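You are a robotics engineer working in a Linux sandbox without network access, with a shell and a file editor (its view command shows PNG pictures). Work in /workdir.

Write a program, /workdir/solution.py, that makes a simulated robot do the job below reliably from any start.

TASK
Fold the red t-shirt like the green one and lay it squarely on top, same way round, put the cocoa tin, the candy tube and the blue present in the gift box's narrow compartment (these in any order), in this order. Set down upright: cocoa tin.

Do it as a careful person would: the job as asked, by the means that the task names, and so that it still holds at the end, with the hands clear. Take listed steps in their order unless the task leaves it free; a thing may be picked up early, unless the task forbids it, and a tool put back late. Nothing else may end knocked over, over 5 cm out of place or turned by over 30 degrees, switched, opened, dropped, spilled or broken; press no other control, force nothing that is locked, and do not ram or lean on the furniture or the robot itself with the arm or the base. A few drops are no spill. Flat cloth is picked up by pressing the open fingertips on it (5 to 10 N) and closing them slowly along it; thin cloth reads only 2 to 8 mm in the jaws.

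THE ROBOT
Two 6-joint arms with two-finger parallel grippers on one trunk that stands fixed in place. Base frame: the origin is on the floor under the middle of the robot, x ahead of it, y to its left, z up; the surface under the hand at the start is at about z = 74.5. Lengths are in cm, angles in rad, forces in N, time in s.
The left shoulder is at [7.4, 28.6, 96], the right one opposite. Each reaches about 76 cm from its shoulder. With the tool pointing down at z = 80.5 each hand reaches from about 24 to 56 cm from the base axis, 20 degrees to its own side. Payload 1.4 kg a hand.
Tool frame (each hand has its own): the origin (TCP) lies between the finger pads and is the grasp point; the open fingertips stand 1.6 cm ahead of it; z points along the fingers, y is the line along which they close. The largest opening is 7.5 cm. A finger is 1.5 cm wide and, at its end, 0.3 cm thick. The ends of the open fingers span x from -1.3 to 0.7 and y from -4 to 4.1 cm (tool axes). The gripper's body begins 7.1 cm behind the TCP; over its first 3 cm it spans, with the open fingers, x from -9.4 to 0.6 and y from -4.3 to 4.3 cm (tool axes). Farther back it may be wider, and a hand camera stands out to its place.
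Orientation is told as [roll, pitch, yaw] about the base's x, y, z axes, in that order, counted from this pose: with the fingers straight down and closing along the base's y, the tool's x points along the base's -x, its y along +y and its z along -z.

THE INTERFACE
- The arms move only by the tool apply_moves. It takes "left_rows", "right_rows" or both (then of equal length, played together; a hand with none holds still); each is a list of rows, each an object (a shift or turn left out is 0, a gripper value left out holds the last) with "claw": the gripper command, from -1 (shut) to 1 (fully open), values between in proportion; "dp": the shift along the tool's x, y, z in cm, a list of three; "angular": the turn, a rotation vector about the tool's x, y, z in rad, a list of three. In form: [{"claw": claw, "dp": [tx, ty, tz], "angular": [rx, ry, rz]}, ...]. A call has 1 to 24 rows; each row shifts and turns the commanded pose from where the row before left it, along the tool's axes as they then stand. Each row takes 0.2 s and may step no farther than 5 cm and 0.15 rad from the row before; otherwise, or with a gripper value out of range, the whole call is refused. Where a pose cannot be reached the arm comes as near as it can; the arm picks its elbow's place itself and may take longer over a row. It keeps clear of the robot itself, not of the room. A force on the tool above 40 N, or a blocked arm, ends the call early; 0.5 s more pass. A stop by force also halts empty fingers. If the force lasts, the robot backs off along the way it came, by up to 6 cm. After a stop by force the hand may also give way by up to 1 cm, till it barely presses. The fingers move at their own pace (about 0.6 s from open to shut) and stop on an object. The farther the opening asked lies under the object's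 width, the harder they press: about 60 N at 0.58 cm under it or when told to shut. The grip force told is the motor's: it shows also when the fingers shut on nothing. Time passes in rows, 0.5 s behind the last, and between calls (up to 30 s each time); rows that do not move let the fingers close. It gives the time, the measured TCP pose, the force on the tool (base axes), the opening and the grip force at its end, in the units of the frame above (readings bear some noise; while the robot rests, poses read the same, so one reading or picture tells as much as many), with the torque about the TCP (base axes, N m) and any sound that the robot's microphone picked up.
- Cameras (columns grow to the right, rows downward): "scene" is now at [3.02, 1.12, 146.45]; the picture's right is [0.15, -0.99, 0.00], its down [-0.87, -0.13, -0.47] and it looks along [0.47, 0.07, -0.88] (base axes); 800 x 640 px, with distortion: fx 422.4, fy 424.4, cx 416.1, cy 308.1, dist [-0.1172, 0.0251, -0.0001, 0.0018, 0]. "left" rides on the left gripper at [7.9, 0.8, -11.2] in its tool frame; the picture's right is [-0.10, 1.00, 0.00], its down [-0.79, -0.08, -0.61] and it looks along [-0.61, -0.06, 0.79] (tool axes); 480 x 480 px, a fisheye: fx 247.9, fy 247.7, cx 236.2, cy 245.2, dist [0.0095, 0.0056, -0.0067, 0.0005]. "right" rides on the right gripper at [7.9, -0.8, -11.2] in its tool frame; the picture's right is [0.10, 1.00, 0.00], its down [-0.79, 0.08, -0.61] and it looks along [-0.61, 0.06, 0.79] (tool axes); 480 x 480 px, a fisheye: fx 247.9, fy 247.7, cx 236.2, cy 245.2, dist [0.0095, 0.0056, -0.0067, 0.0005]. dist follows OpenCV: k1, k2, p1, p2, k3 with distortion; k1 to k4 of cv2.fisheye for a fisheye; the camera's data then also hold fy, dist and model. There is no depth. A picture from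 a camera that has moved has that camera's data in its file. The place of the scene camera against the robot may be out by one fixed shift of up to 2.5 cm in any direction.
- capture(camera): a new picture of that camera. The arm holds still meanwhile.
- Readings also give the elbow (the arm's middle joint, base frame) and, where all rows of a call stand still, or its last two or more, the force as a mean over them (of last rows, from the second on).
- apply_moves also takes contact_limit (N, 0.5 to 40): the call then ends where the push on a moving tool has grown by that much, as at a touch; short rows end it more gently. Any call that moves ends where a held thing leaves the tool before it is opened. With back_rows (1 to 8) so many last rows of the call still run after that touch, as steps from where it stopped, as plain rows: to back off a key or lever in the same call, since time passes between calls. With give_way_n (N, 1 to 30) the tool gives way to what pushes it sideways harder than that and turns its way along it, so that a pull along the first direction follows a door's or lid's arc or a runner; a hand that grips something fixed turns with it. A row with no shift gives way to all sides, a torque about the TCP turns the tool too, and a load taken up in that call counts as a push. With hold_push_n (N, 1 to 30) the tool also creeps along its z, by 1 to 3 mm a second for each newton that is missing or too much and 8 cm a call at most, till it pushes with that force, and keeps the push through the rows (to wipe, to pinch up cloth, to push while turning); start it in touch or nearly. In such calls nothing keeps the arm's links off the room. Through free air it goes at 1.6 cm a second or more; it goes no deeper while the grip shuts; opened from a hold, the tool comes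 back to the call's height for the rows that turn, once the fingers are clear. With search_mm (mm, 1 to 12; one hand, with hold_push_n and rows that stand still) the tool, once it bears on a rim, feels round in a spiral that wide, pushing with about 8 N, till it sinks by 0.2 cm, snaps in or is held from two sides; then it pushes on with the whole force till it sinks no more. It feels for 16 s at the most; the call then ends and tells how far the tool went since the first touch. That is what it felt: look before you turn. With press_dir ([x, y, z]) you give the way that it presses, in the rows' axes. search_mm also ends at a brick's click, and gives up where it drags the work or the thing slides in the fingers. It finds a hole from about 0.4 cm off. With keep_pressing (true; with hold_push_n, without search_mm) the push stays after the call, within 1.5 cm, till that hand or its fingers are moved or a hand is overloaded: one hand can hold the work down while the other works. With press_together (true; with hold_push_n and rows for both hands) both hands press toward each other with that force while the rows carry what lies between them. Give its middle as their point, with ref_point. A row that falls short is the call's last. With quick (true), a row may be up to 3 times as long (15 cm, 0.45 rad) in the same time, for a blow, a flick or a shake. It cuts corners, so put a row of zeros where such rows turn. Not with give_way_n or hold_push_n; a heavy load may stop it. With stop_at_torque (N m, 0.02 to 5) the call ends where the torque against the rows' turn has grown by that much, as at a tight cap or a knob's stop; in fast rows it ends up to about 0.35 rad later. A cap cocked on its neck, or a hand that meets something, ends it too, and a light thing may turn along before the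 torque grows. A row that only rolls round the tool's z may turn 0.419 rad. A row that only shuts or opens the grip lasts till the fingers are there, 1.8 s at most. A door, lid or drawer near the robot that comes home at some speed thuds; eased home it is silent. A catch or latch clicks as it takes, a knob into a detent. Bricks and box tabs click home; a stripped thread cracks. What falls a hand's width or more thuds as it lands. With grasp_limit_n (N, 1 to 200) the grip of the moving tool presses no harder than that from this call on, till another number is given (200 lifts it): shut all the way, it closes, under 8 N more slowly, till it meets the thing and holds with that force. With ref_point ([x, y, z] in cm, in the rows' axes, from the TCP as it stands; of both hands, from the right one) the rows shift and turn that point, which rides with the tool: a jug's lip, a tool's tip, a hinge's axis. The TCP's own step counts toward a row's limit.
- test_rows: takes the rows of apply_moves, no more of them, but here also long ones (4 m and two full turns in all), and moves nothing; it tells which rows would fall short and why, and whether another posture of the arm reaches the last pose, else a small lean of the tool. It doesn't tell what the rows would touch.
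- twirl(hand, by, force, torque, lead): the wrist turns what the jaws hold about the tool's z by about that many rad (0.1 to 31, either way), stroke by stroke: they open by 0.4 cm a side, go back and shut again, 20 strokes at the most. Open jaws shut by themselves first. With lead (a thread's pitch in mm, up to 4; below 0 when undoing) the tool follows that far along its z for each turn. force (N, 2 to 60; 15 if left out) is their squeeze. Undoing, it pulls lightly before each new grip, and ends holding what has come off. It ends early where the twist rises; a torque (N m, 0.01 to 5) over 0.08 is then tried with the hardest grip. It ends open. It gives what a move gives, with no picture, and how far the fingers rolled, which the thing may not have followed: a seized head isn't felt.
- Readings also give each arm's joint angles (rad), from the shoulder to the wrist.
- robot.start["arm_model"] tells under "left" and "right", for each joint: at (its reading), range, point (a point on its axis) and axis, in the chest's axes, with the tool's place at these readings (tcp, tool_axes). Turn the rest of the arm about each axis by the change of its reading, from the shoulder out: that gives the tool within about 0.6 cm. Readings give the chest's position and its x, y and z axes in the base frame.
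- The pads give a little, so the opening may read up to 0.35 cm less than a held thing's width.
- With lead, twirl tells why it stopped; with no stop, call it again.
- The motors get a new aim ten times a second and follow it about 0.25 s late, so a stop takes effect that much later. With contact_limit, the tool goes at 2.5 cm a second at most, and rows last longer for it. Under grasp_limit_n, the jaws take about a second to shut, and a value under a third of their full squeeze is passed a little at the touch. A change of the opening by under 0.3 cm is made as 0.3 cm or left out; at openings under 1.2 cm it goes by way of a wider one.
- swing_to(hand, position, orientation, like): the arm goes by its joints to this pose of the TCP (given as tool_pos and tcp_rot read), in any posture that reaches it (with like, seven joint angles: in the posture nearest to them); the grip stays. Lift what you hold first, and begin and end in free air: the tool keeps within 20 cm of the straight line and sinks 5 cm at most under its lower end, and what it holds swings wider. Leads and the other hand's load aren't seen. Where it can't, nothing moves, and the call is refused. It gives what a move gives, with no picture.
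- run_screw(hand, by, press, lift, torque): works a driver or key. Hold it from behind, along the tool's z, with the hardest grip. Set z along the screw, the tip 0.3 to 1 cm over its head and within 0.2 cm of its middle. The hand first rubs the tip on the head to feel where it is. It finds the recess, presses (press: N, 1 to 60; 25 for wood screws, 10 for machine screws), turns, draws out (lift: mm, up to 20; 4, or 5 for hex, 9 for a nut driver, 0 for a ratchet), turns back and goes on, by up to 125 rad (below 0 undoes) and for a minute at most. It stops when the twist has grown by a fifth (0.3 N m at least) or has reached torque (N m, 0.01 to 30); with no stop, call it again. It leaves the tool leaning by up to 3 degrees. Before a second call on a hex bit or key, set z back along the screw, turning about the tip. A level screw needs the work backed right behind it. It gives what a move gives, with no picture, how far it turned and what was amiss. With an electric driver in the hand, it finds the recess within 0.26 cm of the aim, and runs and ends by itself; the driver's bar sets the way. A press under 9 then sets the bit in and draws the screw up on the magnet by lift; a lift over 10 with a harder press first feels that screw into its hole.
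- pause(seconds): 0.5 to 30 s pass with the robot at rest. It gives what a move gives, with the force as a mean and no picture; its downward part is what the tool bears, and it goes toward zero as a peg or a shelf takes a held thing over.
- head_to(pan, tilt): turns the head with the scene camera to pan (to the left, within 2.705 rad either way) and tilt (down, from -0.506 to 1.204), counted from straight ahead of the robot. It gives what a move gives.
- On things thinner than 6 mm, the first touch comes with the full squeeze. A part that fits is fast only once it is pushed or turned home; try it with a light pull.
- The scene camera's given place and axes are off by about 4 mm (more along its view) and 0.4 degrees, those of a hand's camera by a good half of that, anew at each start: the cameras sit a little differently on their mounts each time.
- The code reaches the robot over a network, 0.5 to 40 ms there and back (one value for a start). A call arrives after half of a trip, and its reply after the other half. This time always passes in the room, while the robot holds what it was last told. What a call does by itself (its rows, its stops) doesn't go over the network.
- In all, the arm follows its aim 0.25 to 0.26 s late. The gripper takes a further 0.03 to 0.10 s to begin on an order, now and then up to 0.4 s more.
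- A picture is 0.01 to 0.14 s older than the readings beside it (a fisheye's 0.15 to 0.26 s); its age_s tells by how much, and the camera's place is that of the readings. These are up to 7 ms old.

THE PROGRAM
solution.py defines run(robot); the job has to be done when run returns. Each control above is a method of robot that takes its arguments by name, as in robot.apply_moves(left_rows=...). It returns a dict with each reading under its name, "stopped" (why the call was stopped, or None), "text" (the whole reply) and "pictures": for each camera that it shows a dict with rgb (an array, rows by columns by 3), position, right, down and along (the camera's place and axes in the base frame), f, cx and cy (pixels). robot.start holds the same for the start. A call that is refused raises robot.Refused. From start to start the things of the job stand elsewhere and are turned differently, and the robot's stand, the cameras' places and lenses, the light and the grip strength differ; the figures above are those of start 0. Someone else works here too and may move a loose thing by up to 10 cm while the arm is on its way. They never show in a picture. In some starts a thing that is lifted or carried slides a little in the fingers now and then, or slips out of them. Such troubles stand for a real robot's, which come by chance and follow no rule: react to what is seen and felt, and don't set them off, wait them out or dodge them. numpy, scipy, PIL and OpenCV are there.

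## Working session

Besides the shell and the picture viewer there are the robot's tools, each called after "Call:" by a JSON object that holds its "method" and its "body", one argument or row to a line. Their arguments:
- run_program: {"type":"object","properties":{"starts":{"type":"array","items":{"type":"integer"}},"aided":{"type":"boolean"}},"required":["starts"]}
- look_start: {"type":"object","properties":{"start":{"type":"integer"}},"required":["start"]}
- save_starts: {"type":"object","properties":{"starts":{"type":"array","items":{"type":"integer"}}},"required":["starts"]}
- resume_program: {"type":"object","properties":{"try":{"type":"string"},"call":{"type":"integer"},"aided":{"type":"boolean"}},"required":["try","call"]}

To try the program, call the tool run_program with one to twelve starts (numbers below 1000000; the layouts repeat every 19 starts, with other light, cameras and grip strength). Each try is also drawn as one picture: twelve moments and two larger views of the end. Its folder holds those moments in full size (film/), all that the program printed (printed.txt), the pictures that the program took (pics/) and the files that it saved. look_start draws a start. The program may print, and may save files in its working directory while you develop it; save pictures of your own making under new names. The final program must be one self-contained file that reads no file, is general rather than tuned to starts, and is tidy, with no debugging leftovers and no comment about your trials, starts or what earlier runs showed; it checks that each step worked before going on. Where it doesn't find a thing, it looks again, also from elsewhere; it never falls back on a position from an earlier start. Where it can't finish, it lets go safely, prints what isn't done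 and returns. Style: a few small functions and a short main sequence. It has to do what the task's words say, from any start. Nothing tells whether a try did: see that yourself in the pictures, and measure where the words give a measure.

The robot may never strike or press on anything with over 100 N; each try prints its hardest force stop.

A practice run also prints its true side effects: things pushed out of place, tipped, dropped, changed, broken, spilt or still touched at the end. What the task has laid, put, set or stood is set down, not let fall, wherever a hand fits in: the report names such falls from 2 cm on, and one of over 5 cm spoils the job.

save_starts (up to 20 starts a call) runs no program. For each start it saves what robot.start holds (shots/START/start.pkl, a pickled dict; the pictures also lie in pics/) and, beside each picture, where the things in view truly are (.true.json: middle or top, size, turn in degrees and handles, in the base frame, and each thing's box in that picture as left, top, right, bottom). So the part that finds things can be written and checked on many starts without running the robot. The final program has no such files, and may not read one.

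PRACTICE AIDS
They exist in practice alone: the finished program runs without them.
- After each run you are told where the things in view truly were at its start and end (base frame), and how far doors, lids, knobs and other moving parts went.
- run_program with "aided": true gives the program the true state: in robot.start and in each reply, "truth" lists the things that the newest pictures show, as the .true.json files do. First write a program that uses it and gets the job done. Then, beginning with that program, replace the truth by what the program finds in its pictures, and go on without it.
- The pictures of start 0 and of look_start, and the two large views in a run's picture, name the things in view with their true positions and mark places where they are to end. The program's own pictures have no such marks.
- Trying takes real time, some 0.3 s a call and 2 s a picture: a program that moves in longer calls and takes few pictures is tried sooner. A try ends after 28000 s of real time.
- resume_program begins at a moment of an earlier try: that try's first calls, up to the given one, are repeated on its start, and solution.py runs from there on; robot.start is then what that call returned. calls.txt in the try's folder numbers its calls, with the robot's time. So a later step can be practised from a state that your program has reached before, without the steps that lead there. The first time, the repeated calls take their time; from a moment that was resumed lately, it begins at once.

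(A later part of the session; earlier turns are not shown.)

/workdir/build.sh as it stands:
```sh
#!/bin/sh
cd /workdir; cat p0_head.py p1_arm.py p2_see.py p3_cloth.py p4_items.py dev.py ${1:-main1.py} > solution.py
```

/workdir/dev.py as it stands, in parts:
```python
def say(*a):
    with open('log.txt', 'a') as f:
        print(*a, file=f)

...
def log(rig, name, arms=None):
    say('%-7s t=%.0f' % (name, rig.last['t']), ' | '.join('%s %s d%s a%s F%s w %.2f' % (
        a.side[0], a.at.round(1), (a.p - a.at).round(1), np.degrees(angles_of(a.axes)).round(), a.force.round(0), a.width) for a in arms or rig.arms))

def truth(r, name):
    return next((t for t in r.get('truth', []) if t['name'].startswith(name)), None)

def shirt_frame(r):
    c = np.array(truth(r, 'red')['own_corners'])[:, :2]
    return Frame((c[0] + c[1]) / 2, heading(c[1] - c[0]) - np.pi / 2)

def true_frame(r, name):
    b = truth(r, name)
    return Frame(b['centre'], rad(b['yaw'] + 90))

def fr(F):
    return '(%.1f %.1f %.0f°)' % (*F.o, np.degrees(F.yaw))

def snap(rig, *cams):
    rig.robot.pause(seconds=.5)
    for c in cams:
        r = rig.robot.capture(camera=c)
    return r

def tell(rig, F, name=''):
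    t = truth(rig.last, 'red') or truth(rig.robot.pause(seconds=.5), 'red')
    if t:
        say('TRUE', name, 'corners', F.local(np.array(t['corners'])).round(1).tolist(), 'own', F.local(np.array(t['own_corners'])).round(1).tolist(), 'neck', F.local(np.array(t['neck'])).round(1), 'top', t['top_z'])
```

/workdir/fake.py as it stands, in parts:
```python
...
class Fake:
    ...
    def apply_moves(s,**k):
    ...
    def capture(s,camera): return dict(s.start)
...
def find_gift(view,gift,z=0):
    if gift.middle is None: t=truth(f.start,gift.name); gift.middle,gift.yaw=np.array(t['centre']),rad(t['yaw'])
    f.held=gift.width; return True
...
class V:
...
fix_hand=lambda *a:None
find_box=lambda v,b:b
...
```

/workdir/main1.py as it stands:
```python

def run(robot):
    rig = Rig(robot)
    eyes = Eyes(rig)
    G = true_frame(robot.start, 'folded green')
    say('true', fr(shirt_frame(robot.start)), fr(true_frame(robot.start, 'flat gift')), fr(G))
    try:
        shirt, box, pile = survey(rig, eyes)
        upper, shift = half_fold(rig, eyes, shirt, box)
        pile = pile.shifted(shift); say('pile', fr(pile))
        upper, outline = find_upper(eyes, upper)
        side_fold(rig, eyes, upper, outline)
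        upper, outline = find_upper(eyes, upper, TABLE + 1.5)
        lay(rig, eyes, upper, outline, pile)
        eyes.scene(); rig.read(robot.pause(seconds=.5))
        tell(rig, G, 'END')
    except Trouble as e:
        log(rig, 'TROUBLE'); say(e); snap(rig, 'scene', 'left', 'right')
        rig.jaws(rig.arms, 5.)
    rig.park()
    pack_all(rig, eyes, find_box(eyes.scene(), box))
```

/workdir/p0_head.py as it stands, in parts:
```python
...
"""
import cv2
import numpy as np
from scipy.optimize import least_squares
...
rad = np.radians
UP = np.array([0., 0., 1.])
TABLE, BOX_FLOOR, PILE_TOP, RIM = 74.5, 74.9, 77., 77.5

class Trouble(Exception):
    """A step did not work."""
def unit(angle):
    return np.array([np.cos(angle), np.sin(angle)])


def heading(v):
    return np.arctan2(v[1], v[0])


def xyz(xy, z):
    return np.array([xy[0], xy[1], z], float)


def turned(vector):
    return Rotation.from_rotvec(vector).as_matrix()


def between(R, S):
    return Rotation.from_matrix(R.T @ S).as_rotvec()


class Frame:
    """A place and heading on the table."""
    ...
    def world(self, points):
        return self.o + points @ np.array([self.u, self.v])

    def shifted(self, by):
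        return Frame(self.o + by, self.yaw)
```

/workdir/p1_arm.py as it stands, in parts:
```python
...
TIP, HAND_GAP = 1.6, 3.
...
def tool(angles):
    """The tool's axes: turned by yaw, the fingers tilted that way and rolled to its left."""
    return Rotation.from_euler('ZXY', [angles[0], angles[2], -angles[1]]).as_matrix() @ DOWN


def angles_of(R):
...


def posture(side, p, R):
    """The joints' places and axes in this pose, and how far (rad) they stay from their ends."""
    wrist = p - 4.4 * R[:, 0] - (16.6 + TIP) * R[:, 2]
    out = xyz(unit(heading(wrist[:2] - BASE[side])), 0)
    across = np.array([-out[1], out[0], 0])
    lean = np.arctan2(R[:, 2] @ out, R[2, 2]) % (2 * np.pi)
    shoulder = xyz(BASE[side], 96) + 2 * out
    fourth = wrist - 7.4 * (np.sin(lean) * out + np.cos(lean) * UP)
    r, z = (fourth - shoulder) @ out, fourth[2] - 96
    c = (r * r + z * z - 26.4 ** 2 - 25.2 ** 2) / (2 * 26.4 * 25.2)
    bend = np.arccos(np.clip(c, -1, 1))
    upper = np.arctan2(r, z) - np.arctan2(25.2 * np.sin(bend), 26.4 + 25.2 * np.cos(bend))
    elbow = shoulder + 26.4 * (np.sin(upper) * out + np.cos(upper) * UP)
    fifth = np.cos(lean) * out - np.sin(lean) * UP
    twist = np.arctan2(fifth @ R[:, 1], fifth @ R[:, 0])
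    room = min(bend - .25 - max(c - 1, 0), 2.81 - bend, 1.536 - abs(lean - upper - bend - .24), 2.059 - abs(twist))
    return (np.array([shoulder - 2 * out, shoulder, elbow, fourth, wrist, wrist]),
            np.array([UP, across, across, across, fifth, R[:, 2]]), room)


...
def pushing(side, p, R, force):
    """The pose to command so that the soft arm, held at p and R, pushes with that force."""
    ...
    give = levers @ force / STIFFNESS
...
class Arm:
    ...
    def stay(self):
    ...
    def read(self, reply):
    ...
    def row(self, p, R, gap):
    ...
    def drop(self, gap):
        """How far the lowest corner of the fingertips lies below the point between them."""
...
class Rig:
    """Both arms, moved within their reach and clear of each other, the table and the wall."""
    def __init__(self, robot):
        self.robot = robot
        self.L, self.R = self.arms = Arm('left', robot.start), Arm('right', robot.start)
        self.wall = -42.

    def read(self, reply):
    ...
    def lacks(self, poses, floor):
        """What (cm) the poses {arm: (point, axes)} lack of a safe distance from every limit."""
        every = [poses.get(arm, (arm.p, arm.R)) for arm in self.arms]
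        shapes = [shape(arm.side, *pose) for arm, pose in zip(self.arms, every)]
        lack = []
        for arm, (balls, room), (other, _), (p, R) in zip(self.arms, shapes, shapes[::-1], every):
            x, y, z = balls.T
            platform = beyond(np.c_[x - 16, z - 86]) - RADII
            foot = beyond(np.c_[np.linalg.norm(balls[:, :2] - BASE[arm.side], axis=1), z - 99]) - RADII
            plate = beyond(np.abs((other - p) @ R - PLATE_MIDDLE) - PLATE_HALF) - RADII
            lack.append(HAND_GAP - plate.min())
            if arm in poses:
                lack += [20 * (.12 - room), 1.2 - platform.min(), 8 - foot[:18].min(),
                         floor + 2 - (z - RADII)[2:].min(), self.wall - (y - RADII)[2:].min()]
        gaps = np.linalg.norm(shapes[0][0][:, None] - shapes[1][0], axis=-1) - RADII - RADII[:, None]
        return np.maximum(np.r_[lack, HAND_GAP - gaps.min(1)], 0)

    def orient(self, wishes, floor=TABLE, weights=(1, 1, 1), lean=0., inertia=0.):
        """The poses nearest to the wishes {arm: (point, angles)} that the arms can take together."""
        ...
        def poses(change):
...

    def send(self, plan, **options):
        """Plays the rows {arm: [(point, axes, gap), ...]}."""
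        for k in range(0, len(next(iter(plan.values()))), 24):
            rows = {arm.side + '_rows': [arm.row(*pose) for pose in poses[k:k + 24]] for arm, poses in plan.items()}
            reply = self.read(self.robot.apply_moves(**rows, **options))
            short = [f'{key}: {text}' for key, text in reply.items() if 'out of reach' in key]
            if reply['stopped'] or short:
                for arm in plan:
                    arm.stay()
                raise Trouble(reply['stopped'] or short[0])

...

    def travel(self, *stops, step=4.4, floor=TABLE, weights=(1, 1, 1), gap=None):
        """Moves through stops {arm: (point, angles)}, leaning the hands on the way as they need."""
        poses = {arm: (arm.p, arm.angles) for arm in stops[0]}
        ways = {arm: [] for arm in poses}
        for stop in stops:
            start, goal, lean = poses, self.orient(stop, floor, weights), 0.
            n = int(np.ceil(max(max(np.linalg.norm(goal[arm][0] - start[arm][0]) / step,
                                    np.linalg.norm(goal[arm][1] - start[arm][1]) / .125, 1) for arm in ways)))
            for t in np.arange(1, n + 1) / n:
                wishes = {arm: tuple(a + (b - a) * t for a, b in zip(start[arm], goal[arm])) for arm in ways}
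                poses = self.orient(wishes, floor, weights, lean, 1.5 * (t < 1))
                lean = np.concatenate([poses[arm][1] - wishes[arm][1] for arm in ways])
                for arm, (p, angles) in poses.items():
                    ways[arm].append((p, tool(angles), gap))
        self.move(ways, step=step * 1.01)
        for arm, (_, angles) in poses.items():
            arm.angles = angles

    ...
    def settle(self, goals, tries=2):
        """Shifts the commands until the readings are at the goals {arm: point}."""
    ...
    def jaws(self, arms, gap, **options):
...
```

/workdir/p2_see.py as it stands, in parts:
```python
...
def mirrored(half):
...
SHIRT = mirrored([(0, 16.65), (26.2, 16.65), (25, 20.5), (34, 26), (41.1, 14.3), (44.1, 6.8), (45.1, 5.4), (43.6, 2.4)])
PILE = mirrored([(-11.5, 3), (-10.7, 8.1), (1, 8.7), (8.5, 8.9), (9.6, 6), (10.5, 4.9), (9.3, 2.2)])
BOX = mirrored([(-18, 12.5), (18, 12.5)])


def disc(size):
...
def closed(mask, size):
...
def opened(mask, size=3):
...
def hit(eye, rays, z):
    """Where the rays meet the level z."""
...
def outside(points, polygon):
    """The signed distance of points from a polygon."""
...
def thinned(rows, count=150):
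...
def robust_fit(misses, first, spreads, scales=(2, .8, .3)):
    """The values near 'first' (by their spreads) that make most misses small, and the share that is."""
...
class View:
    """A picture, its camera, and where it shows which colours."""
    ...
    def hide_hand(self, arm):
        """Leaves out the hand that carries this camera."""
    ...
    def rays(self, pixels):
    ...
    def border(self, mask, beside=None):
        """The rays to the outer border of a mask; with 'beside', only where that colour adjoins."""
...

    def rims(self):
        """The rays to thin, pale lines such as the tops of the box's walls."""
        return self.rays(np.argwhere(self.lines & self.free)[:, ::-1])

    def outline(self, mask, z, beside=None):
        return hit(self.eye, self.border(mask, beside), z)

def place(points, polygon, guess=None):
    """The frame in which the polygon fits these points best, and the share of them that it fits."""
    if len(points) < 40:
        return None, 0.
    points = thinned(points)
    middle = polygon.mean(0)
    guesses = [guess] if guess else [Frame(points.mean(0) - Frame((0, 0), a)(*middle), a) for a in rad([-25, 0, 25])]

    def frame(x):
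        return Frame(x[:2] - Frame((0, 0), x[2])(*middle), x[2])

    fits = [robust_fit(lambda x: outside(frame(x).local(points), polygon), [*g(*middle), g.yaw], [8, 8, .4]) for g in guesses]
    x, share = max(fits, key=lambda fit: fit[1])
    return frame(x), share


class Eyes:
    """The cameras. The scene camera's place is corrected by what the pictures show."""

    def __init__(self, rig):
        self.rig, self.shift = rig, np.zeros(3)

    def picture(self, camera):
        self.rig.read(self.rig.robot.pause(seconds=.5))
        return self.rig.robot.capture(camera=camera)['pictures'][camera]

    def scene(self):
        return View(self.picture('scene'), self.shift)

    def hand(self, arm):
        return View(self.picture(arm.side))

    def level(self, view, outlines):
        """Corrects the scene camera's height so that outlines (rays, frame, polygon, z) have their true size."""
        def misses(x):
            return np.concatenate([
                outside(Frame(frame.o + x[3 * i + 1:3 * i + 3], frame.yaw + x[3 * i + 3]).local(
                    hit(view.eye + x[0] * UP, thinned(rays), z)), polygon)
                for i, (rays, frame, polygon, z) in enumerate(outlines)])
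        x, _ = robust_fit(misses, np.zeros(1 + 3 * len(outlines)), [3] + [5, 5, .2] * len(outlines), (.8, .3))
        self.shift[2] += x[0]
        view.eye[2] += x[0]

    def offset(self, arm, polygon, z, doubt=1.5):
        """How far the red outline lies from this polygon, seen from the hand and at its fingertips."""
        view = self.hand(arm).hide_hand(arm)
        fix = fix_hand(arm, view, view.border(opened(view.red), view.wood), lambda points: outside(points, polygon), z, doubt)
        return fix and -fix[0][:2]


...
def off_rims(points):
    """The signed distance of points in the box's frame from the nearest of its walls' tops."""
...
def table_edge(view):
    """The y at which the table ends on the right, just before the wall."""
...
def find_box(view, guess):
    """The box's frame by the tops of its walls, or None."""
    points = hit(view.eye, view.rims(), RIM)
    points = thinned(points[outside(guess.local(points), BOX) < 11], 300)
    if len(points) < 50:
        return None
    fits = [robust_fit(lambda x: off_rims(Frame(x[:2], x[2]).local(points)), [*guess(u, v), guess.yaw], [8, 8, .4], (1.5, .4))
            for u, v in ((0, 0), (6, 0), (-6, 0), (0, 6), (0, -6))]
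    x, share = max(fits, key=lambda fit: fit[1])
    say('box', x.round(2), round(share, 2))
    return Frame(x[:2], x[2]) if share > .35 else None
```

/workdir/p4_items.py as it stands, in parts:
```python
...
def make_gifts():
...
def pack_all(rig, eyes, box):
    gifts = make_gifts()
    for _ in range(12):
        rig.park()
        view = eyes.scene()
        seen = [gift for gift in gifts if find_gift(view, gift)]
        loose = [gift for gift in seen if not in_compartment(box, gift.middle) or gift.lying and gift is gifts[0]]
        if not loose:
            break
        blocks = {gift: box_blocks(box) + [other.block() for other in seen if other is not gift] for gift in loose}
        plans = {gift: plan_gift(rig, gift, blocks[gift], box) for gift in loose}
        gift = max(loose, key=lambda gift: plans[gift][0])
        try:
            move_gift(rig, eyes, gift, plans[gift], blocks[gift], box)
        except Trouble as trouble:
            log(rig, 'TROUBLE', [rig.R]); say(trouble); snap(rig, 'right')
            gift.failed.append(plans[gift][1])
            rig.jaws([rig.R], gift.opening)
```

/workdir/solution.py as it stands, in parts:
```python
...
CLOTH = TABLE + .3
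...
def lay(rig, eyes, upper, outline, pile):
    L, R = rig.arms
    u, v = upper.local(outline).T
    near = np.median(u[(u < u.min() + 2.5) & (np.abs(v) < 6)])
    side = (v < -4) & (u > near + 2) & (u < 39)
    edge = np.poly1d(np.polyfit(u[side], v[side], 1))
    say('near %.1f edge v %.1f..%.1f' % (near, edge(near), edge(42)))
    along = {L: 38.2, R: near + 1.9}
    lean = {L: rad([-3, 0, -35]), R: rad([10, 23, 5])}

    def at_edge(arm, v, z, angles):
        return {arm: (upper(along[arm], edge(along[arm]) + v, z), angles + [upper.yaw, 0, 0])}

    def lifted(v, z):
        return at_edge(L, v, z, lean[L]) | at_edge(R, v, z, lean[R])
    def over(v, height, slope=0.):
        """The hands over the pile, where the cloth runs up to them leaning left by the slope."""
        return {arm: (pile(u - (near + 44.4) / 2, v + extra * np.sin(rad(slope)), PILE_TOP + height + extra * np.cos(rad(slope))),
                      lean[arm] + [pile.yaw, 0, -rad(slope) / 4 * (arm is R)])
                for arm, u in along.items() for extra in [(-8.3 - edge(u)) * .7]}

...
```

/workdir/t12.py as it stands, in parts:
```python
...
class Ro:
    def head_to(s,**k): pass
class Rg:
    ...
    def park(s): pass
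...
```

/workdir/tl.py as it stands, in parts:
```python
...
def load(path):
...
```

```bash
cd /workdir
grep -A2 TROUBLE runs/020_start2/log.txt | cut -c1-600; tail -12 runs/020_start2/printed.txt | cut -c1-500; cat fake.py | head -70
```

```text
TROUBLE t=135 l [ 48.2 -10.8  80.1] d[0. 0. 0.] a[ -2.  -2. -45.] F[ 0. -1. -0.] w 2.94 | r [ 34.8 -10.5  80.1] d[0. 0. 0.] a[ 14.  33. -17.] F[-1. -3.  1.] w 2.97
left hand out of reach, approached as far as the arm can: row 1 (row 1: the arm can't take that pose from this posture; short by 0.0 cm and 0.07 rad)
  File "solution.py", line 273, in park
    self.travel({arm: (xyz(arm.p, max(arm.p[2], 88)), arm.angles) for arm in arms}, {arm: PARK[arm.side] for arm in arms})
    ~~~~~~~~~~~^^^^^^^^^^^^^^^^^^^^^^^^^^^^^^^^^^^^^^^^^^^^^^^^^^^^^^^^^^^^^^^^^^^^^^^^^^^^^^^^^^^^^^^^^^^^^^^^^^^^^^^^^^^
  File "solution.py", line 250, in travel
    self.move(ways, step=step * 1.01)
    ~~~~~~~~~^^^^^^^^^^^^^^^^^^^^^^^^
  File "solution.py", line 234, in move
    self.send({arm: poses[1:] for arm, poses in plan.items()}, **options)
    ~~~~~~~~~^^^^^^^^^^^^^^^^^^^^^^^^^^^^^^^^^^^^^^^^^^^^^^^^^^^^^^^^^^^^
  File "solution.py", line 218, in send
    raise Trouble(reply['stopped'] or short[0])
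<run_path>.Trouble: left hand out of reach, approached as far as the arm can: row 1 (row 1: the arm is stretched; short by 0.8 cm and 0.0 rad)
# dry run of solution.py against an ideal robot with truth in place of vision; reports the worst lack of clearance
import sys,pickle,json,glob,os,numpy as np
exec(open('/workdir/solution.py').read())
class Fake:
    class Refused(Exception): pass
    def __init__(s,n):
        s.start=pickle.load(open(f'/workdir/shots/{n}/start.pkl','rb'))
        s.start['truth']=json.load(open(f'/workdir/shots/{n}/pics/000_scene.true.json'))['things']
        s.r=dict(s.start); s.rig=Rig(s); s.worst=[]
    def apply_moves(s,**k):
        n=max(len(k.get(x+'_rows',[])) for x in ('left','right')); w=(0,)
        for i in range(n):
          for side in ('left','right'):
            for row in k.get(side+'_rows',[])[i:i+1]:
                R=Rotation.from_euler('xyz',s.r[side+'_tcp_rot']).as_matrix()@DOWN
                assert np.linalg.norm(row['dp'])<=5 and np.linalg.norm(row['angular'])<=.15,row
                s.r[side+'_tool_pos']=np.array(s.r[side+'_tool_pos'])+R@row['dp']
                s.r[side+'_tcp_rot']=Rotation.from_matrix(R@turned(row['angular'])@DOWN).as_euler('xyz')
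                s.r[side+'_width']=max((row['claw']+1)*3.75,s.__dict__.get('held',.3))
          s.rig.read(s.r); l=s.rig.lacks({a:(a.at,a.axes) for a in s.rig.arms},70)
          if l.max()>w[0]: w=(round(l.max(),1),(['plate','reach','plat','foot','floor','wall']*2+['arms']*30)[l.argmax()]+'LR '[min(l.argmax()//6,2)],'row',i,s.rig.L.at.round(),s.rig.R.at.round())
        if w[0]>1.1:
            f=sys._getframe()
            while f.f_code.co_name in ('apply_moves','send','move','travel','settle','jaws'): f=f.f_back
            s.worst.append(f'{f.f_code.co_name}:{f.f_lineno} '+' '.join(map(str,w)))
        s.r['t']+=.5+.2*n
        return dict(s.r)
    def capture(s,camera): return dict(s.start)
    def __getattr__(s,n): return lambda **k: dict(s.r)
def survey(rig,eyes):
    rig.park(); r=rig.robot.start; rig.wall=rig.robot.rig.wall=min(truth(r,k)['centre'][1] for k in ('coc','can','blu'))-7
    return shirt_frame(r),true_frame(r,'flat gift'),true_frame(r,'folded green')
Eyes.offset=lambda *a,**k: np.zeros(2)
def find_upper(eyes,g,z=0):
    P=np.array([(21.5,-9.4),(44,-9.4),(44,16),(21.5,16)]); t=np.linspace(0,1,40)[:,None]
    return g,g.world(np.vstack([a+(b-a)*t for a,b in zip(P,np.roll(P,-1,0))]))
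def find_gift(view,gift,z=0):
    if gift.middle is None: t=truth(f.start,gift.name); gift.middle,gift.yaw=np.array(t['centre']),rad(t['yaw'])
    f.held=gift.width; return True
_mg=move_gift
def move_gift(rig,eyes,gift,plan,*a):
    _mg(rig,eyes,gift,plan,*a); gift.yaw=plan[2][0]; gift.lying=False
class V:
    def rims(s): pass
Eyes.hand=Eyes.scene=lambda *a: V()
def refind_gift(v,g): f.held=g.width; return True
in_hand=lambda v,a,g,h:h
fix_hand=lambda *a:None
find_box=lambda v,b:b
_pa=pack_all
def pack_all(*a): _pa(*a); f.held=.3
os.chdir('/tmp')
for n in sys.argv[1:]:
    f=Fake(int(n)); run(f); print(n,'t=%.0f'%f.r['t'],*f.worst,sep='\n   ',flush=True)
```

```bash
cd /workdir; cat kin.py | head -60; python - <<'EOF'
import pickle
exec(open('p0_head.py').read()); exec(open('p1_arm.py').read())
s=pickle.load(open('shots/2/start.pkl','rb'))
for j in s['arm_model']['left']['joints'] if 'joints' in s['arm_model']['left'] else s['arm_model']['left']: print(j)
for p,a in (([48.2,-10.8,80.1],[-2,-2,-45]),([50.3,-10,78.7],[-3,-1,-44]),([48.2,-10.8,88],[-2,-2,-45])):
    pl,ax,room=posture('left',np.array(p),tool(rad(a)))
    u=pl[2]-pl[1]; f=pl[3]-pl[2]; w=pl[4]-pl[3]
    ang=lambda x,y:np.arccos(x@y/np.linalg.norm(x)/np.linalg.norm(y))
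    print(room,'bend',ang(u,f),'j4',ang(f,w),'reach',np.linalg.norm(pl[3]-pl[1]))
EOF
```

```text
import numpy as np, pickle
from scipy.spatial.transform import Rotation as Rot
R0=np.diag([-1.,1,-1])
def rmat(rpy): return Rot.from_euler('xyz',rpy).as_matrix()@R0
def rotv(v):
    t=np.linalg.norm(v)
    if t<1e-12: return np.eye(3)
    x,y,z=v/t; K=np.array([[0,-z,y],[z,0,-x],[-y,x,0]])
    return np.eye(3)+np.sin(t)*K+(1-np.cos(t))*K@K
class Kin:
    def __init__(s,start,side):
        m=start['arm_model'][side]; I=[0,1,3,4,5,6]
        s.at=np.array(m['at'])[I]; s.rng=np.array(m['range'])[I]
        s.pt=np.array(m['point'])[I]+start['chest position']; s.ax=np.array(m['axis'])[I]
        s.ax/=np.linalg.norm(s.ax,axis=1)[:,None]
        s.tcp=np.array(m['tcp'])+start['chest position']; s.R=np.array(m['tool_axes']).T
    def fk(s,q):
        R=np.eye(3);t=np.zeros(3);P=[];A=[]
        for i in range(6):
            P.append(R@s.pt[i]+t);A.append(R@s.ax[i])
            M=rotv(s.ax[i]*(q[i]-s.at[i])); t=t+R@(s.pt[i]-M@s.pt[i]); R=R@M
        return R@s.tcp+t,R@s.R,np.array(P),np.array(A)
    def ik(s,p,R,q=None,margin=0.03):
        q=(s.at if q is None else q).copy()
        lo=s.rng[:,0]+margin; hi=s.rng[:,1]-margin; lo[2]=max(lo[2],0.35)
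        for it in range(40):
            x,M,P,A=s.fk(q)
            e=np.r_[p-x,20*Rot.from_matrix(R@M.T).as_rotvec()]
            if np.linalg.norm(e)<0.02: break
            J=np.vstack([np.cross(A,x-P).T,20*A.T])
            d=np.linalg.solve(J.T@J+0.5*np.eye(6),J.T@e)
            q=np.clip(q+d*min(1,0.5/np.abs(d).max()),lo,hi)
        return q,np.linalg.norm(e)
at
range
point
axis
slides
tcp
tool_axes
0.14838341146424427 bend 0.3983834114642443 j4 1.0278586250118789 reach 50.58026236443155
-0.2933285060402997 bend 1.4901161193847656e-08 j4 1.2371187663278103 reach 52.15564376936575
-0.2617782519542202 bend 0.0 j4 1.38459653203318 reach 51.75163447583281
```

```bash
cd /workdir; mkdir -p old/020; cp p*.py main1.py dev.py old/020/; python - <<'EOF'
import re
s=open('p0_head.py').read()
s=s.replace('import cv2\n','import re\n\nimport cv2\n')
open('p0_head.py','w').write(s)

s=open('p1_arm.py').read()
s=s.replace('''def posture(side, p, R):
    """The joints' places and axes in this pose, and how far (rad) they stay from their ends."""''','''def posture(side, p, R):
    """The joints' places and axes in this pose, and how far (rad) the elbow and the others stay from their ends."""''')
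s=s.replace('''    room = min(bend - .25 - max(c - 1, 0), 2.81 - bend, 1.536 - abs(lean - upper - bend - .24), 2.059 - abs(twist))
''','''    room = np.array([bend - .25 - 5 * max(c - 1, 0), min(2.81 - bend, 1.536 - abs(lean - upper - bend - .24), 2.059 - abs(twist))])
''')
s=s.replace("        self.wall = -42.\n","        self.wall, self.spare = -42., np.array([.3, .12])\n")
s=s.replace("lack += [20 * (.12 - room), 1.2","lack += [20 * (self.spare - room).max(), 1.2")
a=s.index('    def send(self'); b=s.index('    def travel(self')
s=s[:a]+'''    def rows(self, ways, step, least):
        """The poses of the rows that lead straight through {arm: [(point, axes, gap), ...]}; what is None stays."""
        plan = {arm: [(arm.p, arm.R, arm.gap)] for arm in ways}
        for goals in zip(*ways.values()):
            legs = {}
            for arm, goal in zip(ways, goals):
                p, R, gap = plan[arm][-1]
                q, S, wide = (old if new is None else new for old, new in zip((p, R, gap), goal))
                legs[arm] = p, q - p, R, between(R, S), gap, wide - gap
            sizes = np.array([[np.linalg.norm(leg[1]), np.linalg.norm(leg[3])] for leg in legs.values()])
            n = int(np.ceil(max(least, (sizes / [step, .13]).max(), (sizes @ [1, TIP]).max() / 4.9)))
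            for arm, (p, shift, R, turn, gap, widen) in legs.items():
                plan[arm] += [(p + shift * t, R @ turned(turn * t), gap + widen * t) for t in np.arange(1, n + 1) / n]
        return {arm: poses[1:] for arm, poses in plan.items()}

    def move(self, ways, step=3., rows=1, **options):
        """Plays such rows, and goes on past a few that the arm cannot quite reach."""
        plan, lapses = self.rows(ways, step, rows), 0
        while any(plan.values()):
            call = {arm.side + '_rows': [arm.row(*pose) for pose in poses[:24]] for arm, poses in plan.items()}
            reply = self.read(self.robot.apply_moves(**call, **options))
            short = [re.search(r'\\d+', text) for key, text in reply.items() if 'out of reach' in key]
            plan = {arm: poses[int(short[0][0]) if short else 24:] for arm, poses in plan.items()}
            if reply['stopped'] or short:
                lapses += 1
                say('LAPSE', reply['stopped'], [text for key, text in reply.items() if 'out of reach' in key])
                for arm in plan:
                    arm.stay()
                if not short or lapses > 4:
                    raise Trouble(reply['stopped'] or 'a pose is out of reach')
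                plan = self.rows(plan, step, 1)

'''+s[b:]
s=s.replace('''    def travel(self, *stops, step=4.4, floor=TABLE, weights=(1, 1, 1), gap=None):''','''    def travel(self, *stops, step=4.4, floor=TABLE, weights=(1, 1, 1), gap=None):''')
open('p1_arm.py','w').write(s)
EOF
grep -n "room" p1_arm.py p4_items.py; python - <<'EOF'
import json
for n in range(19):
    T={t['name']:t for t in json.load(open(f'/workdir/shots/{n}/pics/000_scene.true.json'))['things']}
    g=T['folded green t-shirt']; c=T['red t-shirt']['own_corners']
    print(n,g['centre'][:2],g['yaw']+90,'hem',[round((a+b)/2) for a,b in zip(c[0],c[1])][:2],end=' | ')
EOF
```

```text
p1_arm.py:46:    room = np.array([bend - .25 - 5 * max(c - 1, 0), min(2.81 - bend, 1.536 - abs(lean - upper - bend - .24), 2.059 - abs(twist))])
p1_arm.py:48:            np.array([UP, across, across, across, fifth, R[:, 2]]), room)
p1_arm.py:52:    """The middles of the arm's balls in this pose, and the joints' room."""
p1_arm.py:53:    places, axes, room = posture(side, p, R)
p1_arm.py:61:    return np.array(origins)[link] + np.einsum('kij,kj->ki', np.array(frames)[link], BALLS[:, 1:4]), room
p1_arm.py:123:        for arm, (balls, room), (other, _), (p, R) in zip(self.arms, shapes, shapes[::-1], every):
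p1_arm.py:130:                lack += [20 * (self.spare - room).max(), 1.2 - platform.min(), 8 - foot[:18].min(),
0 [42.9, -13.9] 1.0 hem [22, 32] | 1 [41.3, -17.3] -2.0 hem [26, 38] | 2 [44.1, -16.1] -3.0 hem [25, 25] | 3 [41.4, -9.1] -1.0 hem [32, 34] | 4 [39.0, -14.7] 6.0 hem [28, 35] | 5 [41.6, -15.0] -11.0 hem [27, 25] | 6 [37.4, -13.3] -6.0 hem [26, 34] | 7 [35.8, -19.1] 3.0 hem [25, 34] | 8 [44.4, -18.1] 16.0 hem [24, 28] | 9 [45.9, -9.7] -6.0 hem [29, 28] | 10 [30.1, -10.2] 0.0 hem [22, 31] | 11 [38.3, -10.5] -7.0 hem [25, 36] | 12 [48.4, -19.1] 11.0 hem [34, 36] | 13 [39.5, -7.3] -2.0 hem [29, 29] | 14 [50.0, -12.7] 6.0 hem [31, 34] | 15 [42.0, -13.7] 0.0 hem [29, 36] | 16 [47.9, -20.2] -14.0 hem [31, 19] | 17 [41.5, -11.6] -2.0 hem [32, 34] | 18 [49.9, -20.0] 6.0 hem [34, 25] | 
```

```bash
cd /workdir; python - <<'EOF'
s=open('p2_see.py').read()
a=s.index('class Eyes:'); b=s.index('    def level(self')
s=s[:a]+'''class Eyes:
    """The cameras. The scene camera's place is corrected by what the pictures show."""

    def __init__(self, rig):
        self.rig, self.shift, self.head = rig, np.zeros(3), None

    def picture(self, camera):
        self.rig.read(self.rig.robot.pause(seconds=.5))
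        return self.rig.robot.capture(camera=camera)['pictures'][camera]

    def scenes(self):
        """Views of the table with the arms out of the way, each with the head turned differently."""
        self.rig.park()
        for head in HEAD_POSES:
            if head != self.head:
                self.rig.robot.head_to(pan=head[0], tilt=head[1])
                self.head = head
            yield View(self.picture('scene'), self.shift)

    def look(self, find):
        """What find(view) gives for the first view in which it has no trouble."""
        for view in self.scenes():
            try:
                return find(view)
            except Trouble as trouble:
                last = trouble
        raise last

    def hand(self, arm):
        return View(self.picture(arm.side))

'''+s[b:]
s=s.replace('''        return fix and -fix[0][:2]
''','''        if not fix:
            raise Trouble('the red shirt is no longer where it was')
        return -fix[0][:2]

    def error(self, arm, box):
        """How far the hand is from where it reads, seen against the box."""
        view = self.hand(arm).hide_hand(arm)
        fix = fix_hand(arm, view, view.rims(), lambda points: off_rims(box.local(points)), RIM, 1.5)
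        return fix[0] if fix else np.zeros(3)
''')
s=s.replace("BOX = mirrored([(-18, 12.5), (18, 12.5)])\n","BOX = mirrored([(-18, 12.5), (18, 12.5)])\nHEAD_POSES = (.15, 1.05), (-.2, 1.), (.45, 1.1)\n")
s=s.replace('''    def rims(self):
        """The rays to thin, pale lines such as the tops of the box's walls."""
        return self.rays(np.argwhere(self.lines & self.free)[:, ::-1])
''','''    def rims(self):
        """The rays to thin, pale lines such as the tops of the box's walls, but not those of the shirts' prints."""
        prints = cv2.erode(closed(opened(self.green | self.red, 5), 41).astype(np.uint8), disc(9)) > 0
        return self.rays(np.argwhere(self.lines & self.free & ~prints)[:, ::-1])
''')
s=s.replace('''    if len(points) < 40:
        return None, 0.
''','''    if len(points) < 40:
        raise Trouble('a shirt is not to be seen')
''').replace('''def place(points, polygon, guess=None):
    """The frame in which the polygon fits these points best, and the share of them that it fits."""''','''def place(points, polygon, guess=None, least=.6):
    """The frame in which the polygon fits these points best; it has to fit the least share of them."""''').replace('''    return frame(x), share
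''','''    say('place', fr(frame(x)), round(share, 2))
    if share < least:
        raise Trouble('a shirt does not lie as it should')
    return frame(x)
''')
s=s.replace('''    """The box's frame by the tops of its walls, or None."""''','''    """The box's frame, by the tops of its walls."""''').replace('''    if len(points) < 50:
        return None
    fits = [robust_fit(lambda x: off_rims(Frame(x[:2], x[2]).local(points)), [*guess(u, v), guess.yaw], [8, 8, .4], (1.5, .4))
            for u, v in ((0, 0), (6, 0), (-6, 0), (0, 6), (0, -6))]
    x, share = max(fits, key=lambda fit: fit[1])
    say('box', x.round(2), round(share, 2))
    return Frame(x[:2], x[2]) if share > .35 else None
''','''    fits = [robust_fit(lambda x: off_rims(Frame(x[:2], x[2]).local(points)), [*guess(u, v), guess.yaw], [8, 8, .4], (1.5, .4))
            for u, v in ((0, 0), (6, 0), (-6, 0), (0, 6), (0, -6)) if len(points) > 50]
    x, share = max(fits, key=lambda fit: fit[1], default=(None, 0))
    if share < .35:
        raise Trouble('the box is not to be seen')
    say('box', x.round(2), round(share, 2))
    return Frame(x[:2], x[2])


def find_pile(view):
    """The frames of the box and of the green shirt in it."""
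    pile = place(view.outline(largest(view.green), PILE_TOP - .5), PILE)
    return find_box(view, pile.shifted(4.9 * pile.u)), pile


def survey(eyes, view):
    """Finds the scene camera's height and the wall. Gives the box."""
    red, rim = view.border(largest(view.red), view.wood), view.border(opened(view.pale), view.wood)
    box = find_pile(view)[0]
    rim = rim[np.abs(outside(box.local(hit(view.eye, rim, RIM)), BOX)) < 1.2]
    eyes.level(view, [(red, place(hit(view.eye, red, CLOTH), SHIRT), SHIRT, CLOTH), (rim, box, BOX, RIM)])
    eyes.rig.wall = table_edge(view) - 1
    say('survey', eyes.rig.wall, eyes.shift.round(1))
    return box
''')
open('p2_see.py','w').write(s)
s=open('p0_head.py').read()
s=s.replace("TABLE, BOX_FLOOR, PILE_TOP, RIM = 74.5, 74.9, 77., 77.5","TABLE, CLOTH, BOX_FLOOR, PILE_TOP, RIM = 74.5, 74.8, 74.9, 77., 77.5")
open('p0_head.py','w').write(s)
s=open('p4_items.py').read()
s=s.replace('''        rig.park()
        view = eyes.scene()
''','''        view = next(eyes.scenes())
''').replace("    gifts = make_gifts()\n","    gifts = make_gifts()\n    rig.spare[0] = .12\n")
open('p4_items.py','w').write(s)
EOF
cat > p3_cloth.py <<'EOF'


# ---------------------------------------------------------------- the shirt

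def pinch(rig, bites, inward, gap, z=CLOTH, thinnest=.1):
    """Presses one finger on each bite {arm: xy} and one beside the cloth, draws that one in and lifts a little."""
    above = {arm: xyz(bite - inward * gap / 2, z + 1.2 + arm.drop(gap)) for arm, bite in bites.items()}
    rig.shift({arm: above[arm] - arm.at for arm in bites}, gap=gap)
    rig.settle(above)
    stroke = xyz(inward * (gap / 2 - .2), 0)
    free = {arm: (arm.p + stroke + 2 * UP, arm.angles) for arm in bites}
    press = {arm: pushing(arm.side, xyz(arm.p, z), arm.R, -7 * UP) for arm in bites}
    rig.travel({arm: (xyz(arm.p, z - .3), arm.angles) for arm in bites},
               {arm: (p, angles_of(R)) for arm, (p, R) in press.items()}, step=.7, floor=TABLE - 5, weights=(4, 4, 4))
    log(rig, 'down', bites); say('   off', [(arm.at[:2] - above[arm][:2]).round(1) for arm in bites])
    ends = rig.orient({arm: (arm.p + stroke, arm.angles) for arm in bites}, TABLE - 5, (4, 4, 4))
    rig.move({arm: [(p, tool(angles), 0.)] for arm, (p, angles) in ends.items()}, rows=int(gap / .8))
    rig.jaws(bites, 0.)
    log(rig, 'shut', bites); say('   off', [(arm.at[:2] - bite).round(1) for arm, bite in bites.items()])
    rig.travel(free, step=1.5, floor=TABLE - 5, weights=(3, 3, 3))
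    say('   widths', [arm.width for arm in bites])
    if min(arm.width for arm in bites) < thinnest:
        raise Trouble('the fingers missed the cloth')


def half_fold(rig, eyes):
    """Lays the hem on the shoulders, drawing the shirt near on the way. Gives the frame of its upper half."""
    L, R = rig.arms
    shirt, (box, _) = eyes.look(lambda view: (place(view.outline(largest(view.red), CLOTH, view.wood), SHIRT), find_pile(view)))
    across = {L: 14.8, R: -14.8}

    def hands(frame, u, height, roll=0.):
        return {arm: (frame(u, v, TABLE + height), [frame.yaw + np.pi / 2, 0, rad(roll)]) for arm, v in across.items()}

    rig.travel({L: hands(shirt, 2, 14)[L], R: ((27, -12, 97), rad([40, 20, 0]))}, gap=3.4)
    rig.travel(hands(shirt, 1.5, 12), hands(shirt, .5, 4.5, -3), weights=(1, .5, 2))
    pinch(rig, {arm: shirt(2.2, v) + eyes.offset(arm, shirt.world(SHIRT), CLOTH, 2) for arm, v in across.items()}, shirt.u, 3.4)
    near = max(30, shirt.world(SHIRT)[:, 0].min() - 1)
    clear = max(box(u, 12.5)[1] for u in (-12, 0)) + 28.5
    upper = Frame((near - 21.3, np.clip(shirt(28, 0)[1], clear, max(clear, 26))), 0.)
    say('aim', fr(upper))
    rig.travel(hands(shirt, 2, 6), hands(upper, 17, 14), hands(upper, 15.8, 25), hands(upper, 22, 21), hands(upper, 32, 14), step=2.5)
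    left, right = (upper(34, v) + eyes.offset(arm, upper.world(SHIRT), CLOTH, 3) for arm, v in across.items())
    yaw = heading(left - right) - np.pi / 2
    upper = Frame((left + right) / 2 - 34 * unit(yaw), yaw)
    say('upper', fr(upper))
    end = hands(upper, 39.2, 1.6, 10)
    rig.travel(hands(upper, 35.5, 12), hands(upper, 38.2, 6.5), end, step=1.5)
    rig.settle({arm: p for arm, (p, _) in end.items()})
    log(rig, 'there')
    rig.shift({arm: xyz(1.4 * upper.u, TABLE + .9 + arm.drop(3.) - arm.at[2]) for arm in across}, step=.5, gap=3.)
    rig.shift({arm: xyz(1.3 * upper.u, 0) for arm in across})
    rig.shift({arm: -2 * UP for arm in across}, step=.7)
    log(rig, 'pressed')
    rig.shift({arm: 4 * UP for arm in across})
    return upper


def find_upper(view, guess, z):
    """The frame of the shirt's upper half, by the sleeves that lie flat, and the outline of all of it at the level z."""
    cloth = largest(view.red)
    points = view.outline(cloth, CLOTH, view.wood)
    upper = guess
    for reach, least in ((5, 0), (1.5, .7)):
        local = upper.local(points)
        upper = place(points[(np.abs(local[:, 1]) > 18.5) & (np.abs(outside(local, SHIRT)) < reach)], SHIRT, upper, least)
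    return upper, view.outline(cloth, z)


def side_fold(rig, eyes, upper):
    """Draws the shirt toward the box by its right cuff and folds that side in. Gives the upper half's new frame."""
    L = rig.L
    (upper, outline), (box, _) = eyes.look(lambda view: (find_upper(view, upper, CLOTH), find_pile(view)))
    tell(rig, upper)
    cuff = Frame(upper(30.5, -23.85), upper.yaw - rad(30))

    def hand(u, v, height, yaw, roll):
        return {L: (upper(u, v, TABLE + height), [upper.yaw + rad(yaw), 0, rad(roll)])}

    rig.travel({L: (cuff(0, .6, 88), [cuff.yaw, 0, 0])}, {L: (cuff(0, .6, TABLE + 4.5), [cuff.yaw, 0, rad(3)])}, gap=3.6, weights=(1, .5, 2))
    offset = eyes.offset(L, thinned(outline), CLOTH, 2)
    pinch(rig, {L: cuff(0, 2.4) + offset}, cuff.v, 3.6)
    room = outside(box.local([upper(u, -8) for u in (22, 44)]), BOX).min()
    drag = np.clip(min(room - 11, upper(24, -8)[1] - 10), 0, 9)
    say('drag', round(drag, 1))
    upper = upper.shifted(offset)
    start = hand(31.5, -20.5, 6, -15, 10)
    upper = upper.shifted(-drag * upper.v)
    rig.travel(start, hand(31.5, -20.5, 6, -15, 10), step=1.5)
    rig.travel(hand(31, -15.5, 11, 0, 5), hand(31, -8, 13.3, 0, 0), hand(30.8, 0, 10, 5, -15), hand(30.8, 4.6, 3, 15, -35), step=2)
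    rig.settle({L: upper(30.8, 4.6, TABLE + 3)})
    log(rig, 'there', [L])
    rig.jaws([L], 2.5)
    rig.shift({L: xyz(upper.v * 3, .3)})
    return upper.shifted(-offset)


def lay(rig, eyes, upper):
    """Lifts the shirt by its folded side and lays it on the pile, its other side first and its front over that."""
    L, R = rig.arms
    say('expect', fr(upper))
    (upper, outline), (box, pile) = eyes.look(lambda view: (find_upper(view, upper, TABLE + 1.5), find_pile(view)))
    tell(rig, upper)
    u, v = upper.local(outline).T
    near = np.median(u[(u < u.min() + 2.5) & (np.abs(v) < 6)])
    side = (v < -4) & (u > near + 2) & (u < 39)
    edge = np.poly1d(np.polyfit(u[side], v[side], 1))
    say('near %.1f edge v %.1f..%.1f' % (near, edge(near), edge(42)))
    along, bite, middle = {L: 38.8, R: near + 2.3}, 2.8, (near + 44.8) / 2
    lean, errors = {L: rad([-3, 0, -35]), R: rad([10, 23, 5])}, {}

    def at_edge(arm, v, z, angles):
        return {arm: (upper(along[arm], edge(along[arm]) + v, z), angles + [upper.yaw, 0, 0])}

    def lifted(v, z):
        return at_edge(L, v, z, lean[L]) | at_edge(R, v, z, lean[R])

    def over(v, height, slope=0.):
        """The hands over the pile, where the cloth runs up to them leaning left by the slope."""
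        return {arm: (pile(u - middle, v + extra * np.sin(rad(slope)), PILE_TOP + height + extra * np.cos(rad(slope))) - errors[arm],
                      lean[arm] + [pile.yaw, 0, -rad(slope) / 4 * (arm is R)])
                for arm, u in along.items() for extra in [-edge(u) - bite - 5.2]}

    for arm, look, angles in ((L, rad([-3, 0, -25]), rad([0, 0, 6])), (R, rad([10, 12, 0]), rad([10, 20, 8]))):
        spot = max(along[arm] - middle, -7), 4
        rig.travel({arm: (pile(*spot, 92), look + [pile.yaw, 0, 0])}, {arm: (pile(*spot, 85), look + [pile.yaw, 0, 0])}, gap=5.2)
        errors[arm] = eyes.error(arm, box)
        rig.travel(at_edge(arm, -3 * (arm is R), 86, angles), at_edge(arm, .2, TABLE + 6, angles), weights=(1.2, .7, 4))
        spot = upper(along[arm], edge(along[arm]) + bite) + eyes.offset(arm, thinned(outline), TABLE + 1.5, 2)
        pinch(rig, {arm: spot}, upper.v, 5.2, TABLE + .5)
        if arm is L:
            rig.travel({L: (xyz(L.p, TABLE + 3), lean[L] + [upper.yaw, 0, 0])})
    free = dict(floor=RIM, weights=(1, 1, .5))
    rig.travel(lifted(3, 90), lifted(-3, 106), over(2, 33), step=2.5, weights=(1, 1, .5))
    rig.read(rig.robot.pause(seconds=1))
    log(rig, 'hang'); snap(rig, 'right')
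    rig.travel(over(1, 31), over(-6, 24), over(-10, 19), over(-9, 16.5), step=1.5, **free)
    end = over(5.2, 3, 90)
    rig.travel(over(-3, 14.5, 30), over(2, 10.5, 55), over(4.7, 6, 75), end, step=1.5, floor=RIM)
    rig.settle({arm: p for arm, (p, _) in end.items()})
    log(rig, 'laid'); snap(rig, 'left', 'right'); rig.read(rig.robot.pause(seconds=.5)); tell(rig, pile, 'LAID')
    rig.jaws(along, 5.)
    rig.shift({arm: xyz(pile.v, 6) for arm in along})
    eyes.shift[:2] -= errors[R][:2]
    return pile.shifted(-errors[R][:2])


def pat(rig, pile, v):
    """Presses a side fold flat."""
    R = rig.R
    angles = [pile.yaw, rad(20), 0]
    rig.park(rig.L)
    for u in (-7, 0, 7):
        rig.travel({R: (pile(u, v, PILE_TOP + 8), angles)}, gap=2.)
        rig.travel({R: (pile(u, v, PILE_TOP - 1), angles)}, {R: (pile(u, v, PILE_TOP - 1.2), angles)}, step=1.5, floor=TABLE - 5)
        log(rig, 'pat', [R])
        rig.travel({R: (pile(u, v, PILE_TOP + 8), angles)}, step=3)
EOF
cat > main1.py <<'EOF'


def run(robot):
    rig = Rig(robot)
    eyes = Eyes(rig)
    G = true_frame(robot.start, 'folded green')
    say('true', fr(shirt_frame(robot.start)), fr(true_frame(robot.start, 'flat gift')), fr(G))
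    try:
        box = eyes.look(lambda view: survey(eyes, view))
        upper = half_fold(rig, eyes)
        upper = side_fold(rig, eyes, upper)
        pile = lay(rig, eyes, upper)
        next(eyes.scenes()); rig.read(robot.pause(seconds=.5)); tell(rig, G, 'END')
        pat(rig, pile, 7)
        next(eyes.scenes()); rig.read(robot.pause(seconds=.5)); tell(rig, G, 'END')
        pat(rig, pile, -7)
        next(eyes.scenes()); rig.read(robot.pause(seconds=.5)); tell(rig, G, 'END')
    except Trouble as e:
        log(rig, 'TROUBLE'); say(e); snap(rig, 'scene', 'left', 'right')
EOF
./build.sh main1.py; python - <<'EOF'
s=open('/workdir/fake.py').read()
a=s.index('def survey('); b=s.index('def find_gift(')
s=s[:a]+'''def survey(eyes,view):
    r=f.start; eyes.rig.wall=f.rig.wall=min(truth(r,k)['centre'][1] for k in ('coc','can','blu'))-7
    return true_frame(r,'flat gift')
def find_pile(view): return true_frame(f.start,'flat gift'),true_frame(f.start,'folded green')
place=lambda *a:shirt_frame(f.start)
largest=lambda *a:None
Eyes.offset=lambda *a,**k: np.zeros(2)
Eyes.error=lambda *a,**k: np.zeros(3)
def find_upper(view,g,z=0):
    P=np.array([(21.5,-8),(44,-8),(44,16),(21.5,16)]); t=np.linspace(0,1,40)[:,None]
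    return g,g.world(np.vstack([a+(b-a)*t for a,b in zip(P,np.roll(P,-1,0))]))
'''+s[b:]
s=s.replace('''class V:
    def rims(s): pass
Eyes.hand=Eyes.scene=lambda *a: V()''','''class V:
    red=wood=None
    def rims(s): pass
    def outline(s,*a): pass
Eyes.hand=lambda *a: V()
def scenes(s):
    s.rig.park(); yield V()
Eyes.scenes=scenes''').replace("s.__dict__.get('held',.3)","s.__dict__.get('held',.6)")
open('/workdir/fake.py','w').write(s)
EOF
rm -f /tmp/log.txt; nproc; (for n in 1 3 10 12 13 14 16 18; do python fake.py $n > /tmp/fk$n.txt 2>&1 & done; wait); cat /tmp/fk{1,3,10,12,13,14,16,18}.txt | cut -c1-160; grep -c TROUBLE /tmp/log.txt
```

```text
2
1
   t=127
3
   t=127
10
   t=125
12
   t=129
13
   t=126
14
   t=128
16
   t=128
18
   t=129
0
```

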